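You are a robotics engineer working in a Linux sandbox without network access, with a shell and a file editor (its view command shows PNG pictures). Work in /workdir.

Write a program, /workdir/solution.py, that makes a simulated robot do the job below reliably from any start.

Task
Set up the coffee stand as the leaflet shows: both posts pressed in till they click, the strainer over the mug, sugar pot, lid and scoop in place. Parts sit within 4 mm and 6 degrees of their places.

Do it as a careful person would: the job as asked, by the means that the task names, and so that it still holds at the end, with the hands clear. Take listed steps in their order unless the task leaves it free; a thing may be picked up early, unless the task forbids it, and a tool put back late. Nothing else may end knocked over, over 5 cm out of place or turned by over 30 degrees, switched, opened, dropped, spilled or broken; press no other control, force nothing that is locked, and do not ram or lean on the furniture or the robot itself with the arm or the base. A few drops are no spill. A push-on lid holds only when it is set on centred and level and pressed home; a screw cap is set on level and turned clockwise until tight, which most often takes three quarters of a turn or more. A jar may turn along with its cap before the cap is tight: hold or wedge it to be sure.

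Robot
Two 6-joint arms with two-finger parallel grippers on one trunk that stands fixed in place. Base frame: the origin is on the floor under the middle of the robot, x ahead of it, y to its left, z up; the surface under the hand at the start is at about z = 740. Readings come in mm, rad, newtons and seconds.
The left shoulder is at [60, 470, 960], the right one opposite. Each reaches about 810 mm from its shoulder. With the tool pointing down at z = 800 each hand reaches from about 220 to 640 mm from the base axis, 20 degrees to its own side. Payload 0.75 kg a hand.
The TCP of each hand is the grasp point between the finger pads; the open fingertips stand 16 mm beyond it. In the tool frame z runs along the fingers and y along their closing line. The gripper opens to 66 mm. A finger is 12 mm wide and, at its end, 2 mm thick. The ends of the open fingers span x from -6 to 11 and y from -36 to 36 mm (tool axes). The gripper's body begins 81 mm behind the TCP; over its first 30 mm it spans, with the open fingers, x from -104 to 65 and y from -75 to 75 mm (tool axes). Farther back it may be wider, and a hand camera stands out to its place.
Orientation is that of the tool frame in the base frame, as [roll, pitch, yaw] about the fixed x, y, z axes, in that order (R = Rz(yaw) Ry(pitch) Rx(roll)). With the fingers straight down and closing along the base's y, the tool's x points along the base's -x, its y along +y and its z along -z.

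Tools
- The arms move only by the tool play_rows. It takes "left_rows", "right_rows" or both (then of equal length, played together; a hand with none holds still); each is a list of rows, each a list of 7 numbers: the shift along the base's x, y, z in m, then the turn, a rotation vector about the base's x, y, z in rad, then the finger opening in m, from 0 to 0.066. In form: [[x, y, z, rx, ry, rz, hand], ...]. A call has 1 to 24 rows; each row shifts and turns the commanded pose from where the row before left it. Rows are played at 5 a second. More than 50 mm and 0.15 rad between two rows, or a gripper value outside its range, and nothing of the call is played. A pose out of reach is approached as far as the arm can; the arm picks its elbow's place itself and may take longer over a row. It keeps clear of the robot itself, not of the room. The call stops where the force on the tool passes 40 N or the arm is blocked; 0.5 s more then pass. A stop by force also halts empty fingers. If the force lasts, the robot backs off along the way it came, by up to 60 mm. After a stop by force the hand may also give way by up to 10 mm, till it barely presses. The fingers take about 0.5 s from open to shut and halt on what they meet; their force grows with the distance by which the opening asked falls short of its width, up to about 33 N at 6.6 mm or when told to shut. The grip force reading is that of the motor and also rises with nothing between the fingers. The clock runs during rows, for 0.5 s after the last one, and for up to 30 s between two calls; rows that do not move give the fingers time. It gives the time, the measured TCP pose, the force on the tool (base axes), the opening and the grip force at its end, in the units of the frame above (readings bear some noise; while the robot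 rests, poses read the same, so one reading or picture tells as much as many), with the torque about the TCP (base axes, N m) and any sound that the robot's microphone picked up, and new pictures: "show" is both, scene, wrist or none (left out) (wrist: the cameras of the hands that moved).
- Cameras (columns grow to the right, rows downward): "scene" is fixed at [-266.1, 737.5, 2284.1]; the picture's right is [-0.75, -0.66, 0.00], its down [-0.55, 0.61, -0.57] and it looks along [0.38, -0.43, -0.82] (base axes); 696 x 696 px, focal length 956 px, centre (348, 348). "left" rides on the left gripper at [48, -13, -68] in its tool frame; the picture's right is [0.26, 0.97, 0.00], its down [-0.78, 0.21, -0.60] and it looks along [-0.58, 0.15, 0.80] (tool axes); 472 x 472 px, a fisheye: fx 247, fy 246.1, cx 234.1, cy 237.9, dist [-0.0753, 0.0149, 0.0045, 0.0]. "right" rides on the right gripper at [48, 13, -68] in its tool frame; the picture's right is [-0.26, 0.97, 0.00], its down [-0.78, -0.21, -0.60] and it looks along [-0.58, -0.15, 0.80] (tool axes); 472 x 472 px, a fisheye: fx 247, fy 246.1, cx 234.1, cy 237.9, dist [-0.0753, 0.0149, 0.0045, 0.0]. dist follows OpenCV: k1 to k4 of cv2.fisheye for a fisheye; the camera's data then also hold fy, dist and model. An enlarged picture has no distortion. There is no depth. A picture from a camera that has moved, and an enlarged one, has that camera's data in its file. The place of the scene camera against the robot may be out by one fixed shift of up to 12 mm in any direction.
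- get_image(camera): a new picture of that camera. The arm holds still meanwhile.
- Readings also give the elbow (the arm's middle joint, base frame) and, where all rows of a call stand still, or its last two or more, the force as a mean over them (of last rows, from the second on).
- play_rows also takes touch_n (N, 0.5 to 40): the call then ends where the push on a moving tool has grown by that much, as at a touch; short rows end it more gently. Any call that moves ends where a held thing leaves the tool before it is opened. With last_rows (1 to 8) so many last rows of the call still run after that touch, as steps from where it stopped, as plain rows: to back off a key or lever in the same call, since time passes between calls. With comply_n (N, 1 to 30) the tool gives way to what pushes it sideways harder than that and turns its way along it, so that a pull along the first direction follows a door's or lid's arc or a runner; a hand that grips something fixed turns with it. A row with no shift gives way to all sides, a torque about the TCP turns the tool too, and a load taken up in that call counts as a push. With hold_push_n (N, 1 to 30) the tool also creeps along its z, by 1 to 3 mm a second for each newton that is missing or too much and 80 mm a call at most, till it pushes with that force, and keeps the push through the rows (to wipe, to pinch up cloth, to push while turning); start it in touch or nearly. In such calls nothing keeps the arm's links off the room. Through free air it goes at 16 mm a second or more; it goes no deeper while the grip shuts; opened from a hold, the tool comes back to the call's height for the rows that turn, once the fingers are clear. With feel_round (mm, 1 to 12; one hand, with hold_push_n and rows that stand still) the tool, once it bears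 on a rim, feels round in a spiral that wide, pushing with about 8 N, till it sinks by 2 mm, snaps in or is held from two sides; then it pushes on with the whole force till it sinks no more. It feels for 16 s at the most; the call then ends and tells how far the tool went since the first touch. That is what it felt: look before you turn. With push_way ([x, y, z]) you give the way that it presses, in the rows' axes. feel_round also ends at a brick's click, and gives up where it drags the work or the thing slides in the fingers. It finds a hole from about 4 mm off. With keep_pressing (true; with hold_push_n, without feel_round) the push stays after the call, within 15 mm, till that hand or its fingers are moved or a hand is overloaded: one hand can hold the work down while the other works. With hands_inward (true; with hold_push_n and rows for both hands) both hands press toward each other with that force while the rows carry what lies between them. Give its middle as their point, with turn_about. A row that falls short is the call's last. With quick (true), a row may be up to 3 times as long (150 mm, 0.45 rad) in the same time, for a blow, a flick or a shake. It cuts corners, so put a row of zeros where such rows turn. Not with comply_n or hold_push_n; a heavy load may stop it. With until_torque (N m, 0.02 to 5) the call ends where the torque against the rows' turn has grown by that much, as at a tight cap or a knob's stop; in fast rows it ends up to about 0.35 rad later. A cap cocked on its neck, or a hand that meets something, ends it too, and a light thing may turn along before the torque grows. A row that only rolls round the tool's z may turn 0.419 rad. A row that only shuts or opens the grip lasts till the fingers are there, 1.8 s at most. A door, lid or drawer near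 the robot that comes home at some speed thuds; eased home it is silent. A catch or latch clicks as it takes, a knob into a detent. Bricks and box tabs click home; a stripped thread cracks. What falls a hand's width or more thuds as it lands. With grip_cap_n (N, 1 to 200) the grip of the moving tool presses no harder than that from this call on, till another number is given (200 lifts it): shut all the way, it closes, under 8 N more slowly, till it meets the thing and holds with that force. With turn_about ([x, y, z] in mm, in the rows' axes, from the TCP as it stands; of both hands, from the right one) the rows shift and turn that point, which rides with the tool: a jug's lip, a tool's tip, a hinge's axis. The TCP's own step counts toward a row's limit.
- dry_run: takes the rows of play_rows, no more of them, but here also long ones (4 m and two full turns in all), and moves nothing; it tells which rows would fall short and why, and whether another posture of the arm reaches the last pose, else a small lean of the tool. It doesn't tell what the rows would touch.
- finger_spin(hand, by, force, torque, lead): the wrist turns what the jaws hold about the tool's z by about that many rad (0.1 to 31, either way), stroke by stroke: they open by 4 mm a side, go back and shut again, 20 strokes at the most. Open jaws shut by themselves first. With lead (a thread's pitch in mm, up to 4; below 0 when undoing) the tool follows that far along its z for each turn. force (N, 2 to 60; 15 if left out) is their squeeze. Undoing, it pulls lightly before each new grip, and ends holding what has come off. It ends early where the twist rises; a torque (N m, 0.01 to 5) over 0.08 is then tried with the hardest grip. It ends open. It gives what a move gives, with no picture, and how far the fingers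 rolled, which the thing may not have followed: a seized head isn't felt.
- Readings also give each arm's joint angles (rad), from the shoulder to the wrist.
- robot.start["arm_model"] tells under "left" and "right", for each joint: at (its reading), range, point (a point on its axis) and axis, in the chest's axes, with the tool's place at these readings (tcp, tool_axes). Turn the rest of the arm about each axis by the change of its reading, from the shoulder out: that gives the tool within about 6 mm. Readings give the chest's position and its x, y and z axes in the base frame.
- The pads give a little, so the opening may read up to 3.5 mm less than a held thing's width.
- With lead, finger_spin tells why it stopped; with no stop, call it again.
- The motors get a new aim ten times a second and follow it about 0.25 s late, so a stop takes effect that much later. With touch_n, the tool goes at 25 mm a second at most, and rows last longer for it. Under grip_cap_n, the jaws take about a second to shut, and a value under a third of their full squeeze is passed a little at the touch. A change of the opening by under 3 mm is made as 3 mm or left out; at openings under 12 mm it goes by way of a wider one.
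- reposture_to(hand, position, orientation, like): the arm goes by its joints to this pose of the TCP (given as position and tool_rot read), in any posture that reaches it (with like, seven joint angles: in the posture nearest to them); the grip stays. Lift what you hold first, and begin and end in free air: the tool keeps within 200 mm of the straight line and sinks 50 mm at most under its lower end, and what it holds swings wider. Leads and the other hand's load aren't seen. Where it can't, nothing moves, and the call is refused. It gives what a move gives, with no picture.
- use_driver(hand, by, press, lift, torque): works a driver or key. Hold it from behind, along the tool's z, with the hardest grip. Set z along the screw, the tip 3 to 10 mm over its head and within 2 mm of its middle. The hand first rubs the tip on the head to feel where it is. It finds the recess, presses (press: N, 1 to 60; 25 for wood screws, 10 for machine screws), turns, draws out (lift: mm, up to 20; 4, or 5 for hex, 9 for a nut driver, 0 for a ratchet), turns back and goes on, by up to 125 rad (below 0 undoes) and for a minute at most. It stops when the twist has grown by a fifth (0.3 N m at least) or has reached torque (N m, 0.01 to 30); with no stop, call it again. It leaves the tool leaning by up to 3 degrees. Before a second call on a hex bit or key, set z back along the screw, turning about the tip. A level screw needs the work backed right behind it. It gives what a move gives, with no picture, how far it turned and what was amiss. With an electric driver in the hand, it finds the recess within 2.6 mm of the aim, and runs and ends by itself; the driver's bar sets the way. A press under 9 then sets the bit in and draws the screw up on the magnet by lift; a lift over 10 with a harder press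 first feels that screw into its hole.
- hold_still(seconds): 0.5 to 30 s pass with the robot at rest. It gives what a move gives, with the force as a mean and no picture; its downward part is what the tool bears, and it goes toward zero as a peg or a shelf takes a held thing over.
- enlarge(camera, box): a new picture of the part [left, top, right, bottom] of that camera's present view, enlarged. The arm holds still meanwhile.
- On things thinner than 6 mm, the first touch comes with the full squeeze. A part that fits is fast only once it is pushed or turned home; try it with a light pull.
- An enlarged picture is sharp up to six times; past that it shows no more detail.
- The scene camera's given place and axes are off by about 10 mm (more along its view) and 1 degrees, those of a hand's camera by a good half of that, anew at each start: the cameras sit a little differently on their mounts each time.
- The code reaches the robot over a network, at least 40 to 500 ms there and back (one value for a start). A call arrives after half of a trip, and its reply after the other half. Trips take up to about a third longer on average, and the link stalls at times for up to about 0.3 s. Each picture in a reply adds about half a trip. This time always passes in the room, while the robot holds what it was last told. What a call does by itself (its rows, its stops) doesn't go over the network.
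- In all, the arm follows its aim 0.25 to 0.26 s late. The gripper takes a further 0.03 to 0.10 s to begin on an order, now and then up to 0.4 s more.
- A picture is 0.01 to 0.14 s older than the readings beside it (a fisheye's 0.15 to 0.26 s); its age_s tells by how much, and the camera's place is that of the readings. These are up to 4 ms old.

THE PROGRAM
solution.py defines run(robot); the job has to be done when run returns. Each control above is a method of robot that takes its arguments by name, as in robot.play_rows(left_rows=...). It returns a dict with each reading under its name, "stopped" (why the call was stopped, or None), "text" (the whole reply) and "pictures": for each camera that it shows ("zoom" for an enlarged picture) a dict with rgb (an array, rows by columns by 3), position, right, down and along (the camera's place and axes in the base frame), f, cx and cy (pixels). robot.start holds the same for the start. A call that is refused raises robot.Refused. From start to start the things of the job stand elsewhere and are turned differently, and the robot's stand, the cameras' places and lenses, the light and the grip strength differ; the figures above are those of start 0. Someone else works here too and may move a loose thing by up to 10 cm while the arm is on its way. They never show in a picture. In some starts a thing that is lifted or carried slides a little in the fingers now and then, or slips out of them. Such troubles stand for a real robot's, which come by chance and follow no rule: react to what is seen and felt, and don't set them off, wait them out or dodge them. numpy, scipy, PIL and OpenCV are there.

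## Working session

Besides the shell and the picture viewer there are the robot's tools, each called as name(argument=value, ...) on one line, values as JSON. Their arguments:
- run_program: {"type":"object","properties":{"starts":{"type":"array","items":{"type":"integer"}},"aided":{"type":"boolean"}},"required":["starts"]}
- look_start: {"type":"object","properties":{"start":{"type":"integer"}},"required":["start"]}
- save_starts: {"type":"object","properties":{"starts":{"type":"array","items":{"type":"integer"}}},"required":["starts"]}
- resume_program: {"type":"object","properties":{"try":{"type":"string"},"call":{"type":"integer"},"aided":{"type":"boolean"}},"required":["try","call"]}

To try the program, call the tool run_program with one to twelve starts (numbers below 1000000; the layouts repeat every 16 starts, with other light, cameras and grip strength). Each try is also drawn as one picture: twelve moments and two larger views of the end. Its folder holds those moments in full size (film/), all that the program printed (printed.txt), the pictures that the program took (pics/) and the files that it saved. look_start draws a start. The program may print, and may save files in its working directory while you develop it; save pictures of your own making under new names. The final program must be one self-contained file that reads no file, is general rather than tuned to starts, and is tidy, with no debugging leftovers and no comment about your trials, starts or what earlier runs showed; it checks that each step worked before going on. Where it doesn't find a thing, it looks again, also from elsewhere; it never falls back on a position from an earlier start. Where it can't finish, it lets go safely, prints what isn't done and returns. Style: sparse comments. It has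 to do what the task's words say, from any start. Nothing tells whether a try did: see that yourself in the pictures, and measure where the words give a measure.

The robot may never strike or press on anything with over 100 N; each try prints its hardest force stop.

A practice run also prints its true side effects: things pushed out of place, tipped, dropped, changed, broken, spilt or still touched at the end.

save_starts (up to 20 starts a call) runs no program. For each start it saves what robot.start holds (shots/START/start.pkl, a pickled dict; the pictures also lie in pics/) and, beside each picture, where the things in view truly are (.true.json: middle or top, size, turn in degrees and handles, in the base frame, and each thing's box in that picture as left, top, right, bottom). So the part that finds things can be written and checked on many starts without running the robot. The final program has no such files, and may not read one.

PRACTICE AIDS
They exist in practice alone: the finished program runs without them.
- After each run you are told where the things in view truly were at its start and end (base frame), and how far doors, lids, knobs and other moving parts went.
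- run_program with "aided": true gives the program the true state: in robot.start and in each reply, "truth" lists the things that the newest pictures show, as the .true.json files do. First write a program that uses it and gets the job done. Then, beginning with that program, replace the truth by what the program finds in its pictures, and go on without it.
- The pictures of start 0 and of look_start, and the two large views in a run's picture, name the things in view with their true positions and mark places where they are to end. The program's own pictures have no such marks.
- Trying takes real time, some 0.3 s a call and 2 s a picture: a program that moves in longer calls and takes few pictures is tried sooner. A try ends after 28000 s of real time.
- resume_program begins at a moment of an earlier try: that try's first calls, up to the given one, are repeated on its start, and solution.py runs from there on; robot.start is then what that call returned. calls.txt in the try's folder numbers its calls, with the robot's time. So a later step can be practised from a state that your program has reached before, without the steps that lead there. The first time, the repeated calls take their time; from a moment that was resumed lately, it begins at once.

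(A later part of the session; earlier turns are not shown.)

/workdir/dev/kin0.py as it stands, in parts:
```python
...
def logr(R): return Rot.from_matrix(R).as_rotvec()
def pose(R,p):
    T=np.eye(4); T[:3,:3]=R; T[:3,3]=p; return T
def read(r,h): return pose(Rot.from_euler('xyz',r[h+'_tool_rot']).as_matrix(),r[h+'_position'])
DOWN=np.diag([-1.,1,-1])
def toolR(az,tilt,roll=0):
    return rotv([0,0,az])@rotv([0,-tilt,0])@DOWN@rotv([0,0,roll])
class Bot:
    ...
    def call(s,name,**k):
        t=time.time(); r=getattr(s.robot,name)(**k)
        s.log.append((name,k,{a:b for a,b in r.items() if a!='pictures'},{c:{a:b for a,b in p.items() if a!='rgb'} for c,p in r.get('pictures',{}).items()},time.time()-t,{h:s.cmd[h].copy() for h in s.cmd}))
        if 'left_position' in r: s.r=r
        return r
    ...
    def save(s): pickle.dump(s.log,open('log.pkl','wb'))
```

```bash
cd /workdir/runs/003_start1; sed 's/array//g' printed.txt | cut -c1-420 | head -130; python3 - <<'E'
import cv2,numpy as np
ims=[cv2.imread('pics/'+f) for f in ['001_left.png','002_zoom.png','003_zoom.png','004_zoom.png']]
print([i.shape for i in ims])
c=np.zeros((944,944,3),np.uint8)
for k,i in enumerate(ims): i=i[:472,:472]; c[k//2*472:k//2*472+i.shape[0],k%2*472:k%2*472+i.shape[1]]=i
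cv2.imwrite('/tmp/a.png',c)
E
```

```text
/workdir/runs/003_start1 2
clock: 2.2
left_position: [397.0, 65.4, 900.0]
left_tool_rot: [-3.129, -0.005, 2.252]
left_contact_force: [-4.8, 6.4, -0.2]
left_wrist_torque: [0.18, 0.04, 0.01]
left_opening: 66.1
left_gripper_force: 0.0
left_joint angles: [0.871, 0.67, 0.0, 1.094, 0.012, 1.381, -0.021]
left_elbow: [210.1, 292.1, 1158.1]
right_position: [340.9, -93.7, 1024.2]
right_tool_rot: [-3.131, -0.007, -3.14]
right_contact_force: [2.2, 1.3, 0.3]
right_wrist_torque: [-0.1, 0.05, 0.0]
right_opening: 66.1
right_gripper_force: 0.0
right_joint angles: [0.929, 0.403, 0.0, 1.129, 0.0, 1.621, 0.927]
right_elbow: [162.9, -331.9, 1213.0]
left joints allow a turn about the tool's z of: [2.967, -2.967]
chest position: [-0.1, 0.0, 960.0]
chest axes: [[1.0, 0.0, 0.0], [0.0, 1.0, 0.0], [0.0, 0.0, 1.0]]
dict_keys(['stopped', 'text', 'clock', 'left_position', 'left_tool_rot', 'left_contact_force', 'left_wrist_torque', 'left_opening', 'left_gripper_force', 'left_joint angles', 'left_elbow', 'right_position', 'right_tool_rot', 'right_contact_force', 'right_wrist_torque', 'right_opening', 'right_gripper_force', 'right_joint angles', 'right_elbow', "left joints allow a turn about the tool's z of", 'chest position', 'ches
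(([-3. ,  5.4,  0. ]), ([-0.23,  0.74,  0.6 ]))
0.89 times; it has an f, cx and cy of its own
{'position': ([358.9,  94.7, 967.6]), 'right': ([ 0.59  ,  0.8073, -0.0114]), 'down': ([ 0.6548, -0.4703,  0.5916]), 'along': ([ 0.4723, -0.3565, -0.8062]), 'f': 221.0, 'cx': 230.8, 'cy': 398.2, 'age_s': 0.221} (472, 472, 3)
1.39 times; it has an f, cx and cy of its own
{'position': ([359. ,  94.6, 967.7]), 'right': ([ 0.5901,  0.8073, -0.0115]), 'down': ([ 0.6547, -0.4702,  0.5918]), 'along': ([ 0.4724, -0.3568, -0.806 ]), 'f': 342.3, 'cx': 564.1, 'cy': 445.6, 'age_s': 0.217} (472, 472, 3)
0.45 times; it has an f, cx and cy of its own
{'position': ([359.6,  93.5, 967.6]), 'right': ([ 0.5907,  0.8068, -0.012 ]), 'down': ([ 0.6536, -0.4698,  0.5934]), 'along': ([ 0.4732, -0.3584, -0.8048]), 'f': 110.1, 'cx': 235.8, 'cy': 235.8, 'age_s': 0.247} (472, 472, 3)
taken
zero (([-2.2,  2.9, -0.6]), ([-0.45,  0.56,  0.37])) [-5.2, 4.7, -0.5]
zero (([-2.2,  2.8, -0.6]), ([-0.45,  0.56,  0.37])) [-4.4, 4.9, -0.1]
zero (([-2.2,  2.7, -0.6]), ([-0.45,  0.56,  0.25])) [-4.2, 6.0, -0.1]
clock: 7.7
left_position: [397.8, 62.5, 899.3]
left_tool_rot: [-3.129, 0.0, 2.246]
left_contact_force: [-2.5, 3.6, 0.4]
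left_mean force: [-3.64, 4.58, -0.32]
left_wrist_torque: [-0.04, -0.03, -0.02]
left_opening: 66.1
left_gripper_force: 0.0
left_joint angles: [0.874, 0.681, 0.0, 1.08, 0.012, 1.382, -0.024]
left_elbow: [211.0, 290.0, 1156.1]
right_position: [340.8, -93.8, 1023.9]
right_tool_rot: [-3.131, -0.009, -3.141]
right_contact_force: [0.1, 1.3, 1.2]
right_mean force: [0.64, 1.32, 0.71]
right_wrist_torque: [-0.04, -0.02, 0.02]
right_opening: 66.1
right_gripper_force: 0.0
right_joint angles: [0.929, 0.403, 0.0, 1.131, 0.002, 1.621, 0.927]
right_elbow: [162.9, -331.9, 1213.0]
chest position: [-0.1, 0.0, 960.0]
chest axes: [[1.0, 0.0, 0.0], [0.0, 1.0, 0.0], [0.0, 0.0, 1.0]]
0 [1.5 0.  0. ] (([-2. ,  2.1,  0.4]), ([-0.45,  0.56,  0.14])) [-6.5, 7.7, -0.7] [0.874, 0.681, 0.0, 1.075, 0.012, 1.386, -0.026]
0 [3. 0. 0.] (([-0.4,  1.8,  1. ]), ([-0.45,  0.56,  0.08])) [-6.7, 8.1, -2.0] [0.873, 0.686, 0.0, 1.065, 0.012, 1.393, -0.03]
0 [4.5 0.  0. ] (([1.1, 1.7, 0.3]), ([-0.36,  0.64,  0.08])) [-7.5, 8.2, -1.2] [0.871, 0.691, 0.0, 1.058, 0.012, 1.396, -0.031]
0 [6. 0. 0.] (([2.8, 1.4, 0.5]), ([-0.36,  0.64,  0.08])) [-7.6, 7.1, -2.5] [0.869, 0.696, 0.0, 1.047, 0.012, 1.401, -0.033]
0 [7.5 0.  0. ] (([4.4, 2.2, 0.6]), ([-0.36,  0.64,  0.08])) [-7.1, 8.2, -2.0] [0.866, 0.7, 0.0, 1.042, 0.012, 1.403, -0.037]
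0 [9. 0. 0.] (([5.9, 1.2, 0.8]), ([-0.36,  0.64,  0.08])) [-7.6, 7.5, -1.3] [0.864, 0.707, 0.0, 1.03, 0.012, 1.408, -0.037]
0 [10.5  0.   0. ] (([7.3, 0.7, 0.1]), ([-0.45,  0.56,  0.08])) [-7.1, 8.7, -1.8] [0.862, 0.712, 0.0, 1.021, 0.012, 1.41, -0.038]
0 [12.  0.  0.] (([ 8.6,  1.5, -0.1]), ([-0.45,  0.56,  0.08])) [-7.5, 8.3, -1.0] [0.86, 0.714, 0.0, 1.019, 0.012, 1.412, -0.04]
0 [10.5  0.   0. ] (([9. , 1.1, 0.6]), ([-0.45,  0.56,  0.08])) [-4.6, 4.8, 0.9] [0.86, 0.714, 0.0, 1.014, 0.012, 1.414, -0.04]
0 [9. 0. 0.] (([9. , 1.2, 0.4]), ([-0.45,  0.56,  0.08])) [1.6, -0.4, 1.6] [0.86, 0.714, 0.0, 1.016, 0.012, 1.414, -0.04]
0 [7.5 0.  0. ] (([ 6.9,  1.8, -2.8]), ([-0.13,  0.81, -0.03])) [4.9, -4.1, 2.0] [0.862, 0.714, 0.0, 1.026, 0.012, 1.41, -0.04]
0 [6. 0. 0.] (([ 5.8,  2.3, -5. ]), ([ 0.05,  0.96, -0.03])) [3.8, -5.2, 1.8] [0.862, 0.714, 0.0, 1.033, 0.012, 1.407, -0.04]
0 [4.5 0.  0. ] (([ 3.6,  1.7, -6.3]), ([ 0.18,  1.06, -0.03])) [4.8, -5.7, 1.6] [0.867, 0.714, 0.0, 1.037, 0.012, 1.405, -0.037]
0 [3. 0. 0.] (([ 1.3,  2.5, -9.9]), ([ 0.49,  1.31, -0.03])) [5.2, -6.7, 0.0] [0.869, 0.714, 0.0, 1.051, 0.012, 1.398, -0.035]
0 [1.5 0.  0. ] (([ -0.1,   2.9, -11.6]), ([ 0.63,  1.42, -0.03])) [5.8, -5.8, 0.8] [0.871, 0.714, 0.0, 1.058, 0.012, 1.396, -0.033]
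0 [0. 0. 0.] (([ -1.4,   2.3, -12.9]), ([ 0.75,  1.45, -0.03])) [6.5, -7.1, 0.2] [0.873, 0.714, 0.0, 1.061, 0.012, 1.393, -0.03]
1 [0.  1.5 0. ] (([ -2.5,   3.4, -15. ]), ([ 0.9 ,  1.63, -0.02])) [6.7, -8.3, 0.1] [0.873, 0.714, 0.0, 1.07, 0.012, 1.391, -0.03]
1 [0. 3. 0.] (([ -2.8,   4.5, -17. ]), ([1.03, 1.74, 0.04])) [7.7, -8.9, -0.1] [0.873, 0.714, 0.0, 1.077, 0.012, 1.386, -0.03]
1 [0.  4.5 0. ] (([ -3. ,   6. , -17.5]), ([1.12, 1.81, 0.09])) [7.6, -9.6, -0.6] [0.871, 0.71, 0.0, 1.086, 0.012, 1.382, -0.03]
1 [0. 6. 0.] (([ -2.5,   7.5, -17.8]), ([1.12, 1.81, 0.09])) [7.6, -10.1, -0.1] [0.869, 0.707, 0.0, 1.091, 0.012, 1.381, -0.033]
1 [0.  7.5 0. ] (([ -2.7,   9.3, -17.4]), ([1.12, 1.81, 0.09])) [7.5, -9.3, -0.5] [0.867, 0.7, 0.0, 1.103, 0.012, 1.375, -0.035]
1 [0. 9. 0.] (([ -2.7,  11. , -17.5]), ([1.12, 1.81, 0.09])) [7.4, -8.8, 0.1] [0.864, 0.696, 0.0, 1.11, 0.012, 1.372, -0.037]
1 [ 0.  10.5  0. ] (([ -3.1,  12.2, -16.8]), ([1.12, 1.81, 0.09])) [7.8, -9.3, 0.0] [0.864, 0.691, 0.0, 1.117, 0.012, 1.37, -0.038]
1 [ 0. 12.  0.] (([ -3.2,  13.7, -16.7]), ([1.12, 1.81, 0.09])) [6.3, -8.8, -0.5] [0.862, 0.684, 0.0, 1.127, 0.012, 1.365, -0.04]
1 [ 0.  10.5  0. ] (([ -2.7,  14.1, -16.9]), ([1.03, 1.74, 0.09])) [2.1, -2.2, -2.6] [0.86, 0.684, 0.0, 1.129, 0.012, 1.363, -0.04]
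1 [0. 9. 0.] (([ -2.6,  13.8, -16.1]), ([1.03, 1.74, 0.09])) [-1.9, 2.3, -2.9] [0.86, 0.682, 0.0, 1.129, 0.012, 1.363, -0.04]
1 [0.  7.5 0. ] (([ -2.9,  12.7, -14.5]), ([ 0.9 ,  1.63, -0.02])) [-1.6, 3.1, -3.3] [0.862, 0.682, 0.0, 1.122, 0.012, 1.367, -0.04]
1 [0. 6. 0.] (([-1.5,  9.9, -9.8]), ([ 0.49,  1.31, -0.03])) [-3.2, 4.2, -2.1] [0.864, 0.682, 0.0, 1.108, 0.012, 1.374, -0.04]
1 [0.  4.5 0. ] (([-2.4,  8.5, -9. ]), ([ 0.31,  1.17, -0.03])) [-3.6, 4.5, -2.4] [0.867, 0.682, 0.0, 1.105, 0.012, 1.374, -0.037]
1 [0. 3. 0.] (([-2. ,  7.2, -6.6]), ([ 0.18,  1.06, -0.03])) [-4.6, 4.9, -2.5] [0.869, 0.682, 0.0, 1.096, 0.012, 1.379, -0.035]
1 [0.  1.5 0. ] (([-1.3,  5. , -3.4]), ([-0.01,  0.84, -0.03])) [-4.0, 6.7, -1.9] [0.869, 0.682, 0.0, 1.086, 0.012, 1.384, -0.033]
1 [0. 0. 0.] (([-0.9,  3.1, -1.1]), ([-0.36,  0.64, -0.03])) [-6.7, 7.0, -2.2] [0.873, 0.682, 0.0, 1.077, 0.012, 1.386, -0.031]
2 [0.  0.  1.5] (([-1.2,  3.4, -0.9]), ([-0.31,  0.67, -0.03])) [-4.4, 5.1, -1.1] [0.873, 0.682, 0.0, 1.077, 0.012, 1.388, -0.031]
2 [0. 0. 3.] (([-1.5,  2.6,  1.3]), ([-0.22,  0.74, -0.03])) [-5.9, 7.3, -1.5] [0.873, 0.682, 0.0, 1.068, 0.012, 1.395, -0.03]
2 [0.  0.  4.5] (([-1.3,  2.4,  2.4]), ([-0.22,  0.74, -0.03])) [-3.3, 4.7, -1.2] [0.873, 0.684, 0.0, 1.065, 0.012, 1.4, -0.03]
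2 [0. 0. 6.] (([-1.8,  2.9,  2.5]), ([-0.01,  0.84, -0.03])) [-3.8, 4.3, -0.9] [0.873, 0.684, 0.0, 1.063, 0.012, 1.403, -0.03]
2 [0.  0.  7.5] (([-1.9,  3. ,  3.7]), ([-0.01,  0.84, -0.03])) [-4.8, 6.3, -1.0] [0.873, 0.684, 0.0, 1.059, 0.012, 1.408, -0.03]
2 [0. 0. 9.] (([-1.7,  2.7,  4.7]), ([-0.01,  0.84, -0.03])) [-5.9, 6.4, -1.9] [0.873, 0.684, 0.0, 1.056, 0.012, 1.412, -0.03]
2 [ 0.   0.  10.5] (([-1.8,  2.5,  5.9]), ([-0.01,  0.84, -0.03])) [-6.2, 6.3, -1.5] [0.873, 0.684, 0.0, 1.052, 0.012, 1.415, -0.03]
2 [ 0.  0. 12.] (([-1.6,  2.4,  7. ]), ([-0.01,  0.84, -0.03])) [-5.2, 7.8, -2.5] [0.873, 0.684, 0.0, 1.047, 0.012, 1.421, -0.03]
2 [ 0.   0.  10.5] (([-1.5,  2.3,  7.1]), ([-0.01,  0.84, -0.03])) [-1.7, 1.7, -0.4] [0.874, 0.684, 0.0, 1.047, 0.012, 1.421, -0.03]
2 [0. 0. 9.] (([-1.3,  2. ,  7. ]), ([-0.1 ,  0.77, -0.03])) [2.2, -2.0, 1.0] [0.874, 0.684, 0.0, 1.047, 0.012, 1.417, -0.03]
2 [0.  0.  7.5] (([-1.1,  1.4,  6.6]), ([-0.31,  0.67, -0.03])) [3.0, -3.7, 2.2] [0.874, 0.684, 0.0, 1.049, 0.012, 1.414, -0.03]
2 [0. 0. 6.] (([-1. ,  1.4,  5.7]), ([-0.31,  0.67, -0.03])) [-1.4, 1.7, 1.5] [0.874, 0.684, 0.0, 1.051, 0.012, 1.41, -0.03]
2 [0.  0.  4.5] (([-0.7,  1. ,  5.6]), ([-0.36,  0.64, -0.03])) [0.8, -1.1, 2.6] [0.874, 0.684, 0.0, 1.051, 0.012, 1.408, -0.03]
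2 [0. 0. 3.] (([-0.4,  0.4,  5.2]), ([-0.54,  0.49, -0.03])) [1.7, -2.3, 1.7] [0.874, 0.684, 0.0, 1.052, 0.012, 1.403, -0.03]
2 [0.  0.  1.5] (([-0.8,  0.8,  3.3]), ([-0.54,  0.49, -0.03])) [1.8, -2.7, 2.4] [0.874, 0.684, 0.0, 1.059, 0.012, 1.398, -0.03]
2 [0. 0. 0.] (([-0.8,  0.7,  3.1]), ([-0.54,  0.49, -0.03])) [1.6, -0.8, 1.5] [0.874, 0.684, 0.0, 1.059, 0.012, 1.396, -0.03]
int [ 0.8 -0.7 -3.1] (([-0.4, -0.1,  0.8]), ([-0.44, -0.09, -0.15]))
int [ 1.2 -0.6 -3.9] (([-0.3,  1. , -1.4]), ([ 0.08, -0.2 , -0.15]))
int [ 1.5 -1.6 -2.5] (([-0.9,  1.1, -2.5]), ([0.46, 0.25, 0.08]))
int [ 2.4 -2.7  0. ] (([-0.7,  0.2, -1. ]), ([0.3 , 0.27, 0.08]))
int [ 3.1 -2.9  1. ] (([ 0.3, -0.4, -0.2]), ([0.07, 0.1 , 0.2 ]))
int [ 2.8 -2.5  1.2] (([ 0.8, -1.3, -0.3]), ([-0.19, -0.04,  0.2 ]))
int [ 2.  -1.2  1.5] (([-0.5, -0.1, -3.1]), ([ 0.03,  0.14, -0.26]))
int [ 2.5 -1.1  4.6] (([-0.3,  0.2, -3.2]), ([ 0.17,  0.16, -0.03]))
left hand would fall short: row 1 (row 1: the arm is stretched; short by 316.0 mm and 0.0 rad; no clear posture reaches the last pose from here)
[('play_rows', 3.47), ('enlarge', 1.03), ('enlarge', 0.87), ('enlarge', 0.88), ('get_image', 0.85), ('play_rows', 0.84), ('play_rows', 0.92), ('play_rows', 0.95), ('hold_still', 3.19), ('play_rows', 1.08), ('play_rows', 0.96), ('play_rows', 0.9), ('play_rows', 1.1), ('play_rows', 0.88), ('play_rows', 0.97), ('play_rows', 0.94), ('play_rows', 0.75), ('play_rows', 1.08), ('play_rows', 0.98), ('play_rows', 1.37), ('play
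[(472, 472, 3), (472, 472, 3), (472, 472, 3), (472, 472, 3)]
```

View /tmp/a.png

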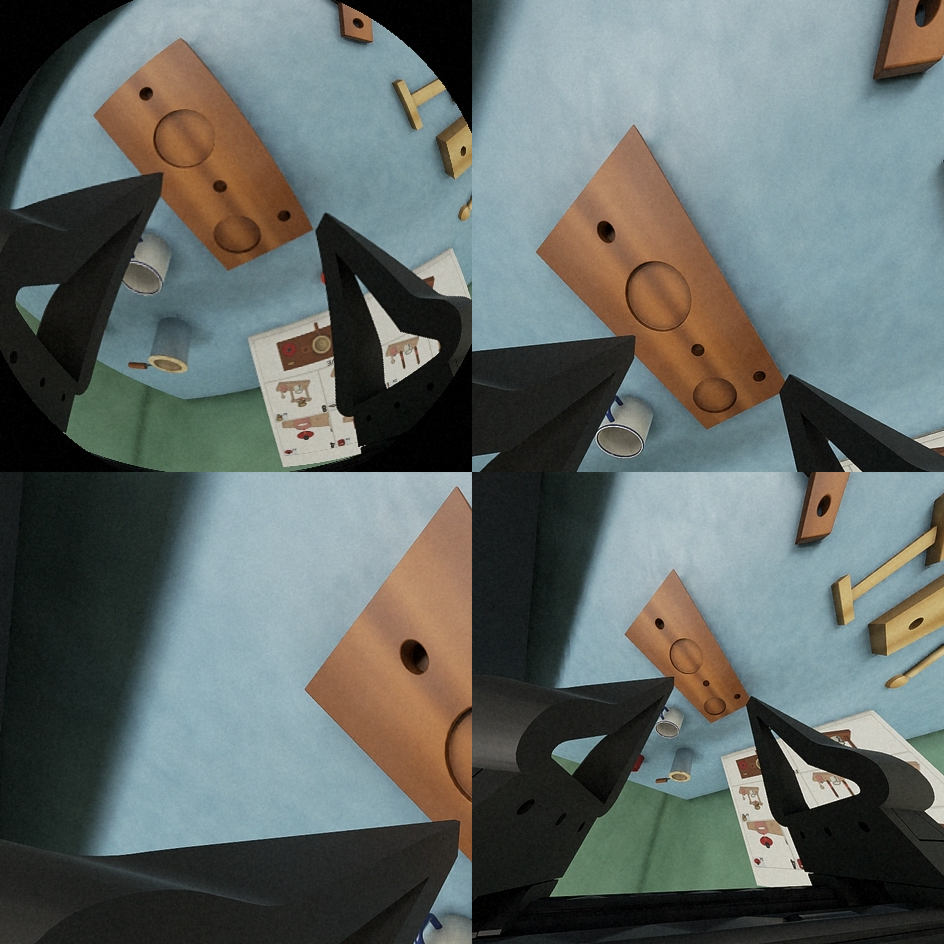

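```bash
cd /workdir; cat >> dev/kin0.py <<'E'
def Rz(a): c,s=math.cos(a),math.sin(a); return np.array([[c,-s,0],[s,c,0],[0,0,1.]])
def Ry(a): c,s=math.cos(a),math.sin(a); return np.array([[c,0,s],[0,1.,0],[-s,0,c]])
SG={'left':-1,'right':1}
L3=199.7
def fk(h,q):
    g=SG[h]; S=np.array([60,-470*g,960.]); R0=Rz(g*q[0])
    E=S+R0@Ry(q[1])@[60,0,300]; F=R0@Ry(q[1]+q[2]); W=E+300*F[:,2]
    R=F@Rz(g*q[3])@Ry(q[4])@Rz(g*q[5]); return pose(R,W+L3*R[:,2])
def ik(h,T,near=None):
    g=SG[h]; S=np.array([60,-470*g,960.]); W=T[:3,3]-L3*T[:3,2]-S
    az=math.atan2(W[1],W[0]); r=math.hypot(W[0],W[1]); d=math.hypot(r,W[2]); a=math.hypot(60,300); b=300
    if d>a+b-1: return None
    up=math.atan2(r,W[2])-math.acos((a*a+d*d-b*b)/(2*a*d)); q1=up-math.atan2(60,300)
    fo=math.atan2(r-a*math.sin(up),W[2]-a*math.cos(up))
    M=(Rz(az)@Ry(fo)).T@T[:3,:3]
    q=np.array([g*az,q1,fo-q1,g*math.atan2(M[1,2],M[0,2]),math.acos(np.clip(M[2,2],-1,1)),g*math.atan2(M[2,1],-M[2,0])])
    return q
def joints(r,h): return np.delete(r[h+'_joint angles'],2)
E
cat > /tmp/a.py <<'E'
exec(open('dev/kin0.py').read())
np.set_printoptions(suppress=True,linewidth=200,precision=1)
L=pickle.load(open('runs/003_start1/log.pkl','rb'))
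for i,(n,k,r,p,t,c) in enumerate(L):
    if n!='play_rows' or i>42 and i<55: continue
    q=joints(r,'left'); qc=ik('left',c['left']); qr=ik('left',read(r,'left'))
    print(i,(qc-qc0 if i else qc*0)*1000,(qc-qr)*1000,(q-qr)*1000) if i%2==0 else 0
    if i==0: qc0=qc
E
python3 /tmp/a.py
```

```text
0 [ 0.  0.  0. -0.  0. -0.] [  6.9  21.  -37.8 -12.7  11.6  -1.1] [-0.6  0.1 -2.2 -0.7  0.3 -0.6]
6 [0. 0. 0. 0. 0. 0.] [  4.9  14.2 -27.7 -12.8  13.2   1. ] [ 0.5  2.4 -4.2 -0.8  2.9 -1.5]
10 [ -4.3   8.2 -14.8   0.    6.6  -4.3] [  2.   15.6 -24.9 -12.8   8.9   2.9] [ 0.9  2.6 -3.5 -0.8  3.  -1.2]
12 [ -8.6  16.6 -30.    0.   13.4  -8.6] [  1.8  11.9 -19.8 -12.7   5.6   2.6] [ 0.9  0.4 -1.3 -0.7  0.9 -0.3]
14 [-12.9  25.1 -45.4   0.   20.3 -12.9] [  1.7  11.3 -17.8 -12.7   4.1   2.4] [ 0.1  2.3 -0.8 -0.7 -0.5 -0.2]
16 [-17.1  33.8 -61.3   0.   27.5 -17.1] [  1.7  14.4 -26.6 -12.8  11.7   2.4] [ 0.3  3.7 -4.7 -0.8  3.9  1. ]
18 [-12.9  25.1 -45.4   0.   20.3 -12.9] [  6.1   3.9  -5.8 -12.7   1.4   6.7] [ 0.5  1.9 -2.8 -0.7  2.8  1.1]
20 [ -8.6  16.6 -30.    0.   13.4  -8.6] [  7.   -5.5  -7.  -12.3   1.    9.7] [-0.8  1.1 -2.5 -0.3  2.4 -0.2]
22 [ -4.3   8.2 -14.8   0.    6.6  -4.3] [  5.  -13.3  -9.7 -12.1   1.6   7.7] [-0.1  1.7 -2.3 -0.1  0.7 -1.4]
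24 [0. 0. 0. 0. 0. 0.] [  4.8 -21.5  -5.  -11.1   0.2   7.4] [-0.6  1.6 -2.5  0.9  1.  -1.1]
26 [-3.6 -9.7 17.5  0.  -7.8 -3.6] [  2.2 -30.   -3.9 -11.9   0.6   4. ] [ 0.3  2.8 -2.8  0.1  2.1 -0.9]
28 [ -7.3 -19.2  34.6   0.  -15.4  -7.3] [  2.6 -33.3  -0.9 -11.8  -1.1   3.4] [ 0.4  2.  -3.   0.2  3.  -0.8]
30 [-10.9 -28.6  51.3   0.  -22.7 -10.9] [  2.9 -31.1  -4.2 -11.6  -0.1   3.8] [-0.6  2.6 -4.   0.4  2.4 -0.7]
32 [-14.6 -37.7  67.7   0.  -30.  -14.6] [  1.8 -30.   -3.6 -11.6  -1.8   2.7] [-0.   0.8 -2.8  0.4  0.9 -1.1]
34 [-10.9 -28.6  51.3   0.  -22.7 -10.9] [  6.5 -19.9 -19.6 -11.6   6.1   7.5] [-1.  -0.2 -0.4  0.4 -0.5 -0.1]
36 [ -7.3 -19.2  34.6   0.  -15.4  -7.3] [  7.1  -9.8 -16.  -12.1   4.3  10.1] [-0.1  0.6 -1.1 -0.1  1.4 -1.1]
38 [-3.6 -9.7 17.5  0.  -7.8 -3.6] [  6.8   1.2 -24.8 -12.4   9.1   9.8] [ 1.   2.1 -4.7 -0.4  3.6 -0. ]
40 [0. 0. 0. 0. 0. 0.] [  7.2   9.6 -21.1 -12.8   9.1  10.1] [ 1.7  0.7 -2.5 -0.8  2.8  0.7]
42 [ 0.  -2.2 -6.1  0.   8.3  0. ] [  5.6   6.7 -17.9 -12.6   5.8   8.5] [ 0.2  0.1 -2.3 -0.6  0.2 -0. ]
56 [0. 0. 0. 0. 0. 0.] [  4.4   8.2  -4.3 -12.8  -2.2   7.3] [-0.   1.3 -3.8 -0.8  1.5 -1.2]
58 [  5.1  15.7 -15.1 -16.6   8.2  11.1] [  4.5  19.6 -26.8 -12.9  17.1  12.5] [ 1.   1.  -0.2  0.6  0.7 -1.1]
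60 [  3.9  16.3 -29.4 -11.2  14.   10.1] [  3.2  12.1 -25.2 -11.4   7.    8.1] [ 0.9  1.  -2.3 -0.3  0.8  0.5]
62 [  3.4   8.  -18.4 -12.    2.2   5. ] [  3.6   3.8 -11.9 -13.7   2.9   2.1] [-0.2  3.  -3.   0.3  1.4 -2.4]
64 [  3.3   0.9 -17.  -15.2   8.9   6.6] [  3.2  -3.6 -19.9 -15.6  12.2   7.2] [-0.5  2.7 -2.3 -0.3  0.  -0.9]
```

```bash
cd /workdir; cat >> dev/kin0.py <<'E'
def jac(h,q):
    T=fk(h,q); J=np.zeros((6,6))
    for i in range(6):
        d=np.array(q,float); d[i]+=1e-5; U=fk(h,d); J[:3,i]=(U[:3,3]-T[:3,3])/1e-5; J[3:,i]=logr(U[:3,:3]@T[:3,:3].T)/1e-5
    return J
E
cat > /tmp/a.py <<'E'
exec(open('dev/kin0.py').read())
np.set_printoptions(suppress=True,linewidth=200,precision=2)
L=pickle.load(open('runs/003_start1/log.pkl','rb'))
X=[];Y=[];D=[]
for i,(n,k,r,p,t,c) in enumerate(L):
    if n!='play_rows': continue
    q=joints(r,'left'); qc=ik('left',c['left']); qr=ik('left',read(r,'left'))
    J=jac('left',q); J[:3]/=1000
    tau=J.T@np.r_[r['left_contact_force'],r['left_wrist_torque']]
    X.append(qc-qr);Y.append(tau); D.append(fk('left',q)[:3,3]-r['left_position'])
X=np.array(X);Y=np.array(Y)
for j in range(6):
    a=np.polyfit(X[:,j],Y[:,j],1); print(j,a,np.std(Y[:,j]-np.polyval(a,X[:,j])),Y[:,j].min(),Y[:,j].max(),-a[1]/a[0]*1000)
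print(np.mean(D,0),np.std(D,0))
for s in range(16):
    d=pickle.load(open(f'shots/{s}/start.pkl','rb'))
    print(s,d['left_position'],d['left_tool_rot'],d['right_position'],d['right_tool_rot'],d['chest position'],np.round(fk('left',np.delete(d['arm_model']['left']['at'],2))[:3,3]-d['arm_model']['left']['tcp'],1),d['pictures']['left']['f'],d['pictures']['scene']['f'])
E
python3 /tmp/a.py
```

```text
0 [-57.69   0.26] 0.2532713143735022 -0.6025289240801527 0.6554242573234274 4.59151925394597
1 [23.32  0.22] 1.0034530392167886 -1.580698957657405 1.830233944227833 -9.592189061370174
2 [-205.02   -2.83] 1.2157714385233949 -3.191616482157001 3.2930779163259998 -13.786554566339502
3 [-12.71  -0.16] 0.10471904171461795 -0.25101074356805125 0.2346843073699196 -12.596502583845178
4 [207.48  -0.84] 1.0528070524147133 -2.3680683308305626 2.128297816507957 4.031367086167747
5 [-5.13  0.03] 0.021446434859467615 -0.07838396522496671 0.062028346260966205 5.898521954599198
[ 0.17 -0.23 -0.09] [0.3  0.22 0.38]
0 [273.0, 98.5, 1072.5] [3.133, -0.005, 3.14] [323.4, -144.9, 1054.4] [-3.131, -0.007, -3.14] [0.1, -0.2, 960.0] [  0.1  -0.4 959.8] 247.0 956.1
1 [395.6, 241.4, 1028.8] [3.133, -0.011, 3.14] [340.9, -93.7, 1024.3] [-3.133, -0.007, -3.141] [-0.1, 0.0, 960.0] [  0.3  -0.3 959.9] 247.0 956.1
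2 [341.1, 701.3, 1052.6] [-3.122, -0.028, 3.141] [367.8, -198.7, 980.4] [-3.133, -0.009, -3.14] [-0.1, -0.0, 959.8] [  0.3   0.3 960. ] 247.0 767.3
3 [425.3, 758.5, 951.5] [-3.134, -0.012, 3.141] [387.6, -238.4, 1054.4] [-3.135, -0.008, -3.14] [0.1, 0.0, 959.9] [  0.3   0.2 959.9] 247.0 601.5
4 [339.8, 99.7, 991.2] [3.133, -0.01, 3.14] [265.2, -117.0, 1073.3] [-3.133, -0.005, -3.141] [-0.0, -0.1, 960.1] [  0.2  -0.3 959.9] 247.0 757.1
5 [338.9, 101.3, 1016.8] [3.13, -0.009, 3.14] [299.4, -189.2, 1085.3] [-3.135, -0.005, 3.142] [0.1, 0.1, 960.1] [  0.2  -0.4 959.9] 247.0 825.7
6 [327.2, 136.0, 1014.3] [3.133, -0.005, 3.14] [367.8, -198.9, 999.8] [-3.131, -0.008, -3.141] [-0.0, 0.0, 959.8] [  0.2  -0.3 960. ] 247.0 956.1
7 [329.4, 130.3, 1053.1] [3.131, -0.007, -3.142] [322.2, -146.6, 1063.0] [-3.131, -0.007, -3.14] [-0.3, 0.1, 959.9] [  0.2  -0.3 960. ] 247.0 956.1
8 [378.6, 646.4, 1060.4] [-3.124, -0.03, -3.141] [457.5, -365.0, 981.0] [-3.14, -0.009, -3.138] [-0.1, 0.2, 960.0] [  0.3   0.2 960.1] 247.0 845.0
9 [285.1, 55.8, 1064.8] [3.131, -0.007, 3.14] [438.1, -377.5, 1054.1] [-3.14, -0.009, -3.14] [0.0, -0.1, 959.9] [  0.1  -0.4 959.8] 247.0 681.1
10 [374.5, 244.0, 1031.1] [3.135, -0.009, -3.142] [347.8, -66.8, 1028.3] [-3.129, -0.009, -3.14] [-0.0, -0.0, 960.3] [  0.3  -0.2 960. ] 247.0 549.0
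11 [324.5, 141.8, 1014.5] [3.133, -0.009, -3.142] [328.2, -133.1, 1029.0] [-3.131, -0.007, -3.142] [0.1, 0.2, 960.1] [  0.2  -0.4 960. ] 247.0 930.6
12 [347.7, 67.9, 1038.3] [3.129, -0.009, 3.14] [333.3, -252.5, 1030.8] [-3.136, -0.005, 3.142] [0.0, 0.0, 959.9] [  0.1  -0.3 959.8] 247.0 673.6
13 [408.3, 249.6, 1020.1] [3.135, -0.009, 3.14] [386.9, -158.1, 978.4] [-3.131, -0.011, 3.142] [0.1, -0.0, 959.9] [  0.3  -0.1 960. ] 247.0 852.9
14 [414.9, 331.2, 1065.0] [3.135, -0.009, 3.142] [348.0, -64.3, 1014.0] [-3.131, -0.005, 3.14] [-0.1, 0.1, 959.9] [  0.3  -0.2 960. ] 247.0 751.8
15 [348.5, 64.1, 1020.6] [3.129, -0.007, 3.14] [377.6, -243.0, 1027.9] [-3.134, -0.009, 3.142] [0.1, 0.1, 959.9] [  0.1  -0.3 959.8] 247.0 816.9
```

```bash
cd /workdir; cat >> dev/kin0.py <<'E'
def proj(p,P):
    X=(np.atleast_2d(P)-p['position'])@np.array([p['right'],p['down'],p['along']]).T
    if 'dist' in p:
        r=np.hypot(X[:,0],X[:,1])+1e-9; t=np.arctan2(r,X[:,2]); k=p['dist']; d=t*(1+k[0]*t**2+k[1]*t**4+k[2]*t**6+k[3]*t**8)
        return np.c_[p['cx']+p['f']*d*X[:,0]/r,p['cy']+p['fy']*d*X[:,1]/r]
    return X[:,:2]/X[:,2:]*p['f']+[p['cx'],p['cy']]
def wristcam(b,h):
    p0=b.robot.start['pictures'][h]; T0=read(b.robot.start,h); D=read(b.r,h)@np.linalg.inv(T0)
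    p={k:v for k,v in p0.items() if k!='rgb'}
    p['position']=D[:3,:3]@p0['position']+D[:3,3]
    for k in('right','down','along'): p[k]=D[:3,:3]@p0[k]
    return p
def zoom(b,cam,P,m=4):
    p=b.robot.start['pictures']['scene'] if cam=='scene' else wristcam(b,cam); N=696 if cam=='scene' else 472
    u=proj(p,P); lo=np.clip(u.min(0)-m,0,N-10); hi=np.clip(u.max(0)+m,lo+10,N)
    return b.call('enlarge',camera=cam,box=[int(lo[0]),int(lo[1]),int(hi[0]),int(hi[1])])
def goq(b,h,q,pad=2):
    q0=ik(h,b.cmd[h]); n=1
    while True:
        Ts=[fk(h,q0+(q-q0)*i/n) for i in range(n+1)]
        rows=[list((B[:3,3]-A[:3,3])/1000)+list(logr(B[:3,:3]@A[:3,:3].T))+[b.op[h]] for A,B in zip(Ts,Ts[1:])]
        a=np.array(rows)
        if np.linalg.norm(a[:,:3],axis=1).max()<.045 and np.linalg.norm(a[:,3:6],axis=1).max()<.14: break
        n+=1
    rows+=[[0]*6+[b.op[h]]]*pad; b.cmd[h]=Ts[-1]
    for i in range(0,len(rows),24): r=b.call('play_rows',**{h+'_rows':rows[i:i+24]})
    if r['stopped']: print('STOP',r['stopped'])
    return r
def cube(c,s): return np.array([[c[0]+i*s[0],c[1]+j*s[1],c[2]+k*s[2]] for i in(-1,1) for j in(-1,1) for k in(-1,1)])
E
cat > dev/e2.py <<'E'
def run(robot):
    b=Bot(robot)
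    th={}
    def note(r):
        t=r.get('truth',[])
        for x in (t['things'] if isinstance(t,dict) else t): th[(x['name'],round(x['centre'][1]/20))]=x
    note(robot.start); print(str(robot.start['truth'])[:300])
    park={h:np.array([-.1,-.3,1.6,0,1.84,0]) for h in SG}
    for h in SG:
        b.cmd[h][:3,:3]=DOWN
        goq(b,h,park[h])
    note(b.call('get_image',camera='scene'))
    for k,x in list(th.items()):
        s=max(x['size'])/2*.85+14
        try:
            zoom(b,'scene',cube(x['centre'],[s,s,s if 'post' in k[0] else 25])); print(len(b.log),'scene',k)
        except robot.Refused as e: print(e)
    rng=np.random.default_rng(0)
    for h in SG:
        for op in (.066,.04,.02,0):
            b.op[h]=op; goq(b,h,park[h],pad=5)
            b.call('enlarge',camera=h,box=[120,110,350,340]); print(len(b.log),h,'op',b.r[h+'_opening'])
        b.op[h]=.066
        S=np.array([60,-470*SG[h],960])
        base=[x for k,x in th.items() if k[0]=='stand base'][0]
        c=np.array(base['centre']); B=(cube([0,0,0],[125,62,14])@Rz(np.radians(base['yaw'])).T)+c
        n=0
        while n<16:
            az=math.atan2(c[1]-S[1],c[0]-S[0])
            R=toolR(az+rng.uniform(-1.3,1.3),rng.uniform(0,.9),rng.uniform(-2.5,2.5))
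            T=pose(R,c-R[:,2]*rng.uniform(170,300)+R[:,0]*30); q=ik(h,T)
            if q is None or T[2,3]<935 or abs(q[5])>2.9 or abs(q[3])>2 or not .3<q[4]<2.1 or q[1]>1.15 or q[2]<.3: continue
            n+=1
            goq(b,h,q,pad=4); zoom(b,h,B,10); print(len(b.log),h,'base',np.round(q,2),np.round((q-joints(b.r,h))*1000))
        goq(b,h,park[h])
    b.save()
E
cat dev/kin0.py dev/e2.py > solution.py
```

```text
(no output)
```

run_program(starts=[9,15,4], aided=true)

```text
start 9: the program ran to its end; ended at 239 s after 109 calls; force stops 0; side effects: none; picture: runs/004_start9/film.png
truly, at the start (base frame, mm): stand base middle [488.0, -18.0, 752.0], turned -13.0 degrees; coffee scoop middle [484.0, 97.0, 746.0], turned 79.0 degrees; enamel mug middle [421.0, -295.0, 768.0], turned 114.0 degrees; sugar pot middle [625.0, -423.0, 763.0], turned -148.0 degrees; sugar pot lid middle [276.0, -313.0, 753.0], turned 18.0 degrees; ring yoke middle [336.0, 290.0, 746.0], turned 82.0 degrees; flannel strainer middle [576.0, -278.0, 796.0], turned 19.0 degrees; turned post middle [562.0, 321.0, 827.0], turned -82.0 degrees; turned post middle [570.0, 262.0, 827.0], turned -82.0 degrees; strainer beaker middle [569.0, -255.0, 780.0], turned -51.0 degrees; yoke rest middle [465.0, 200.0, 746.0], turned -90.0 degrees
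truly, at the end (base frame, mm): stand base middle [488.0, -18.0, 752.0], turned -13.0 degrees; coffee scoop middle [484.0, 97.0, 746.0], turned 79.0 degrees; enamel mug middle [421.0, -295.0, 768.0], turned 114.0 degrees; sugar pot middle [625.0, -423.0, 763.0], turned -148.0 degrees; sugar pot lid middle [276.0, -313.0, 753.0], turned 18.0 degrees; ring yoke middle [336.0, 290.0, 746.0], turned 82.0 degrees; flannel strainer middle [576.0, -278.0, 796.0], turned 19.0 degrees; turned post middle [562.0, 321.0, 827.0], turned -82.0 degrees; turned post middle [570.0, 262.0, 827.0], turned -82.0 degrees
.14 -0.24] [  3. -35.  14. -14. -31.  19.]
31 left base [0.56 0.2  1.66 0.55 0.91 0.43] [ -0. -19.   2.   4. -16.  -1.]
33 left base [ 1.14  0.47  1.23 -0.39  1.21  0.91] [  5.  11. -11. -11.  -4.  15.]
35 left base [ 0.59  0.09  1.9   0.52  0.61 -1.89] [  4. -24.  23.  21. -52. -17.]
38 left base [0.26 0.76 1.04 0.9  1.37 2.63] [ -4.   6.   3.  26. -12. -20.]
41 left base [ 0.54  0.36  1.37  0.42  1.14 -0.75] [  7. -35.  14.  -4. -30.  -1.]
43 left base [ 1.18  0.74  0.91 -0.47  1.29  2.28] [ -1.   6.  -8.   2. -10.   5.]
46 left base [ 1.12  0.59  1.18 -0.55  1.15 -1.03] [ -1. -41.  23. -21. -35.  16.]
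49 left base [0.67 0.05 2.11 0.98 0.37 1.04] [ -6.  -9.   3.  57.  -7. -64.]
51 left base [ 0.43  0.76  0.83  0.59  1.52 -0.4 ] [  3.   2.  -2. -10. -17. -12.]
53 left base [ 0.71  0.31  1.35  0.18  1.14 -0.45] [ 10. -34.  15. -14. -29.   9.]
55 left base [ 1.21  0.16  2.05 -1.21  0.62 -0.41] [  4. -16.  14. -63. -18.  65.]
58 left base [ 1.    0.34  1.54 -0.22  0.77  1.95] [ -7.  12. -15.  13.  -4.  -3.]
60 left base [0.47 0.84 0.8  0.66 1.49 0.49] [  1.  13. -26.  -1.   3.  -0.]
63 right op 66.0
65 right op 40.1
67 right op 20.1
69 right op 0.0
71 right base [0.55 0.59 0.95 0.4  1.46 0.81] [ -0.   3.   1.  15. -14.  -7.]
73 right base [0.74 0.48 1.21 0.15 1.2  0.49] [  2. -39.   8.   0.  -8.  -7.]
75 right base [ 0.72  0.09  2.02  0.23  0.33 -2.34] [ -0. -31.  23.   9. -44.  -7.]
78 right base [ 1.4   0.39  1.56 -0.79  1.17  1.64] [-1.  5. -9.  1. -4.  6.]
80 right base [ 0.4   0.37  1.39  0.54  1.23 -0.6 ] [ -1. -30. -10.  -1.  -2.  -7.]
82 right base [0.7  0.62 1.06 0.24 1.28 0.54] [-2.  4. -9.  6. -2. -4.]
84 right base [0.59 0.61 0.8  0.34 1.56 1.31] [ -6. -25.  18.  17. -18.  -5.]
86 right base [ 0.88  0.15  1.95 -0.1   0.37  2.2 ] [ -5. -31.  17.  22. -34. -23.]
89 right base [ 0.33  0.69  0.98  0.63  1.4  -2.55] [ -1. -16.  28.   6. -31. -12.]
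91 right base [ 0.81  0.27  1.56 -0.03  0.92 -0.3 ] [  7. -33.  10. -13. -14.  15.]
94 right base [0.46 0.91 0.44 0.52 1.67 2.68] [ -8. -91. 178.  10. -92. -41.]
97 right base [ 0.64  0.86  0.34  0.18  1.75 -2.26] [  20.  -74.  106.  -43.  -78. -415.]
99 right base [ 0.64  0.66  0.81  0.19  1.44 -2.31] [  18.  -63.   24.  -34.  -31. -391.]
102 right base [ 0.92  0.71  0.9  -0.14  1.27  2.7 ] [  10.  -30.   44.   -8.  -68. -354.]
105 right base [ 0.47  0.58  1.12  0.47  1.23 -2.59] [  19.  -59.   14.  -32.  -31. -348.]
108 right base [ 1.3   0.41  1.54 -0.74  1.04  2.24] [   2.  -48.    9.    6.  -36. -367.]

start 15: the program ran to its end; ended at 213 s after 106 calls; force stops 0; side effects: none; picture: runs/004_start15/film.png
truly, at the start (base frame, mm): stand base middle [410.0, 34.0, 752.0], turned -167.0 degrees; coffee scoop middle [395.0, 166.0, 746.0], turned -99.0 degrees; enamel mug middle [325.0, -414.0, 768.0], turned 159.0 degrees; sugar pot middle [338.0, -256.0, 763.0], turned 142.0 degrees; sugar pot lid middle [420.0, -252.0, 753.0], turned -179.0 degrees; ring yoke middle [610.0, 65.0, 746.0], turned 103.0 degrees; flannel strainer middle [597.0, -245.0, 796.0], turned -49.0 degrees; turned post middle [639.0, 356.0, 827.0], turned -85.0 degrees; turned post middle [644.0, 296.0, 827.0], turned -85.0 degrees; strainer beaker middle [615.0, -229.0, 780.0], turned -119.0 degrees; yoke rest middle [465.0, 250.0, 746.0], turned -90.0 degrees
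truly, at the end (base frame, mm): stand base middle [410.0, 34.0, 752.0], turned -167.0 degrees; coffee scoop middle [395.0, 166.0, 746.0], turned -99.0 degrees; enamel mug middle [325.0, -414.0, 768.0], turned 159.0 degrees; sugar pot middle [338.0, -256.0, 763.0], turned 142.0 degrees; sugar pot lid middle [420.0, -252.0, 753.0], turned -179.0 degrees; ring yoke middle [610.0, 65.0, 746.0], turned 103.0 degrees; flannel strainer middle [597.0, -245.0, 796.0], turned -49.0 degrees; turned post middle [639.0, 356.0, 827.0], turned -85.0 degrees; turned post middle [644.0, 296.0, 827.0], turned -85.0 degrees
.19  1.43 -0.13  1.2  -2.1 ] [  0. -46.  43.  -5. -48.   8.]
31 left base [ 0.93  0.25  1.65 -0.08  0.96 -0.22] [  3.  10.  18. -17. -33.  23.]
33 left base [ 0.98  0.8   0.73 -0.05  1.59  1.88] [ -1.  -3.  19.  10. -25.   0.]
35 left base [0.91 0.47 1.13 0.04 1.37 1.81] [ -9. -35.  13.  15. -25. -13.]
37 left base [ 0.53 -0.06  2.    0.6   0.89  0.3 ] [ -3. -17.  15.  14. -19. -22.]
39 left base [ 0.81  0.54  0.86  0.04  1.66 -1.07] [  7. -17.  45. -14. -45.   2.]
41 left base [ 1.25  0.18  1.67 -0.43  1.1   1.04] [  3. -26.  20. -13. -23.  21.]
43 left base [ 0.55 -0.17  2.21  0.61  0.61 -2.05] [  3. -16.  33.  28. -54. -26.]
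46 left base [0.35 0.51 1.19 0.66 1.46 2.52] [ -7.   4.  16.  22. -23. -20.]
48 left base [0.3  0.94 0.53 0.77 1.84 2.17] [ -3.  -6.  30.   8. -25. -25.]
50 left base [0.2  0.51 1.5  0.91 1.32 2.4 ] [ -4. -28.  19.  25. -23. -18.]
53 left base [ 0.82  0.35  1.19  0.03  1.39 -1.64] [  2. -60.  49.  -6. -56.   2.]
55 left base [ 0.51  0.08  1.77  0.46  1.06 -0.88] [ -3. -29.  23.   5. -34.  -3.]
57 left base [ 0.86  0.67  0.8  -0.01  1.66 -0.75] [  7. -21.  48. -16. -45.   6.]
60 right op 66.1
62 right op 39.9
64 right op 20.1
66 right op 0.0
68 right base [ 1.08  0.94  0.44 -0.15  1.6   2.67] [  4. -21.  34.   1. -36.  11.]
70 right base [ 1.19  0.85  0.52 -0.24  1.67  1.59] [  0. -52.  35.   4. -29.   3.]
73 right base [ 0.62  0.6   1.17  0.49  1.2  -2.35] [ -3. -51.  31.   9. -31. -16.]
76 right base [0.67 0.47 1.39 0.57 1.09 0.96] [  1. -34.   9.  13. -13. -13.]
79 right base [ 1.17 -0.06  2.23 -1.04  0.37 -0.96] [  7. -15.  20. -91. -18.  95.]
81 right base [ 1.41  0.61  1.1  -0.59  1.44  0.5 ] [ 6.  6. -8. -7. -2. 15.]
83 right base [ 1.12  0.19  1.52 -0.19  1.09  0.47] [ -2. -35.  17.  -0. -13.   6.]
85 right base [ 0.75  0.72  0.63  0.22  1.62 -2.05] [ -2. -41.  71.   1. -53. -14.]
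87 right base [ 0.56  0.74  0.66  0.45  1.64 -2.12] [  1. -32.  57.   3. -40. -13.]
90 right base [0.57 0.07 2.17 1.24 0.64 0.33] [  0. -15.  10.  25.  -2. -28.]
93 right base [ 0.81  0.23  1.7   0.24  0.72 -1.99] [  6.  -1.   8.  -1. -30.  -9.]
96 right base [ 1.07  0.76  0.8  -0.09  1.44  1.44] [  1. -14.  16.   2. -17.   1.]
98 right base [ 1.37  0.69  1.09 -0.66  1.4  -0.39] [  8. -45.  20. -17. -14.  20.]
100 right base [0.7  0.55 1.02 0.4  1.44 0.8 ] [ -2. -47.  11.   8. -13.  -3.]
102 right base [0.89 0.45 1.27 0.15 1.18 0.49] [  7. -38.  11.  -5. -13.   2.]
104 right base [ 0.87  0.07  2.05  0.24  0.32 -2.35] [  1. -26.  23.  12. -43. -17.]

start 4: the program ran to its end; ended at 204 s after 105 calls; force stops 0; side effects: none; picture: runs/004_start4/film.png
truly, at the start (base frame, mm): stand base middle [506.0, 64.0, 752.0], turned -175.0 degrees; coffee scoop middle [431.0, -111.0, 746.0], turned 26.0 degrees; enamel mug middle [645.0, -148.0, 768.0], turned -49.0 degrees; sugar pot middle [587.0, -466.0, 763.0], turned 61.0 degrees; sugar pot lid middle [324.0, -172.0, 753.0], turned 45.0 degrees; ring yoke middle [300.0, 238.0, 746.0], turned 107.0 degrees; flannel strainer middle [520.0, -195.0, 796.0], turned -1.0 degrees; turned post middle [588.0, 322.0, 827.0], turned -77.0 degrees; turned post middle [602.0, 263.0, 827.0], turned -77.0 degrees; yoke rest middle [465.0, 300.0, 746.0], turned -90.0 degrees; peg block middle [602.0, 263.0, 751.0], turned -77.0 degrees; strainer beaker middle [521.0, -171.0, 780.0], turned -71.0 degrees
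truly, at the end (base frame, mm): stand base middle [506.0, 64.0, 752.0], turned -175.0 degrees; coffee scoop middle [431.0, -111.0, 746.0], turned 26.0 degrees; enamel mug middle [645.0, -148.0, 768.0], turned -49.0 degrees; sugar pot middle [587.0, -466.0, 763.0], turned 61.0 degrees; sugar pot lid middle [324.0, -172.0, 753.0], turned 45.0 degrees; ring yoke middle [300.0, 238.0, 746.0], turned 107.0 degrees; flannel strainer middle [520.0, -195.0, 796.0], turned -1.0 degrees; turned post middle [588.0, 322.0, 827.0], turned -77.0 degrees; turned post middle [602.0, 263.0, 827.0], turned -77.0 degrees
eft base [ 0.79  0.35  1.2  -0.12  1.27 -2.11] [ -2. -54.  47.  -2. -48.   1.]
32 left base [ 0.77  0.39  1.43 -0.07  1.04 -0.23] [  1. -18.  20. -10. -30.  16.]
34 left base [0.76 0.68 0.77 0.04 1.52 1.82] [ -4.  -6.  17.   6. -15.   5.]
36 left base [0.42 0.07 1.84 0.58 0.89 0.36] [ -2. -27.  23.  12. -27. -21.]
38 left base [ 1.06  0.31  1.47 -0.41  1.14  0.98] [  3.   5.   5. -11. -13.  18.]
40 left base [ 0.44 -0.04  2.06  0.57  0.6  -1.97] [ -6. -25.  31.  37. -42. -43.]
43 left base [0.24 0.68 0.9  0.66 1.52 2.62] [ -7.  -7.  21.  14. -22. -13.]
45 left base [0.1  0.62 1.3  0.91 1.33 2.5 ] [ -6. -31.  16.  27. -19. -30.]
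48 left base [ 0.67  0.54  0.88  0.03  1.51 -1.63] [  5. -65.  57.  -5. -55.  -3.]
50 left base [ 0.4   0.21  1.59  0.44  1.09 -0.82] [  3. -36.  30.   3. -42.  -2.]
52 left base [ 0.62  0.84  0.63  0.15  1.51 -2.68] [ -1. -32.  68.   9. -59. -10.]
54 left base [ 0.51  0.77  0.68  0.24  1.6  -1.61] [ -2. -87. 101.   3. -73. -11.]
57 left base [ 1.09  0.56  1.24 -0.5   1.18  2.37] [  1. -39.  13.  -1. -16.  13.]
60 left base [ 1.04  0.44  1.44 -0.58  1.08 -0.94] [  2. -39.  31. -25. -35.  29.]
63 right op 65.9
65 right op 40.0
67 right op 20.0
69 right op 0.0
72 right base [ 1.03  0.18  1.93 -0.86  0.39 -1.18] [ -1.   6.  15. -66. -26.  68.]
74 right base [ 1.    0.49  1.06 -0.17  1.24  0.41] [-0.  2. -5. -5. -6. 12.]
76 right base [0.56 0.28 1.87 1.13 0.61 0.53] [ -1. -25.   7.  21.  -7. -22.]
79 right base [ 0.74  0.5   1.29  0.19  0.86 -1.91] [  3.  -8.  19.   4. -43. -11.]
81 right base [0.81 0.87 0.52 0.14 1.5  0.55] [  2.   3. -12.  -5.  -3.   4.]
83 right base [ 0.8   0.3   1.71  0.16  0.42 -2.25] [ -1. -35.  20.  22. -39. -23.]
86 right base [ 1.39  0.6   1.21 -0.75  1.21  1.47] [ -2.   9. -20.  -5.   5.   8.]
88 right base [ 0.52  0.64  0.95  0.51  1.35 -0.45] [  2.   6. -18.  -3.  -6.  -0.]
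90 right base [ 0.93  0.36  1.63 -0.06  0.47  2.16] [ -2. -33.   7.  18. -17. -21.]
92 right base [ 0.88  0.53  1.15 -0.03  1.07 -0.31] [  1.  -1.  -1. -11. -17.  -0.]
94 right base [ 1.3   0.63  1.16 -0.67  1.12  2.07] [-0.  3. -6.  1. -5.  5.]
96 right base [0.53 0.65 1.01 0.59 1.28 0.38] [ -0.   5. -21.   2.   2.  -4.]
98 right base [0.82 0.38 1.38 0.15 0.91 0.54] [  5. -32.   2. -11. -10.  11.]
100 right base [0.7  0.5  1.3  0.4  0.95 0.31] [  3.   8. -14.  -7.  -5.   5.]
102 right base [ 0.75  0.72  0.8   0.19  1.35 -0.22] [  6.  -6.  11. -13. -22.  -1.]
104 right base [0.73 0.74 0.68 0.28 1.4  1.78] [ -3.  -6.   9.   8. -14.  -2.]
```

```bash
ls /workdir/runs
```

```text
002_start6
003_start1
004_start15
004_start4
004_start9
```

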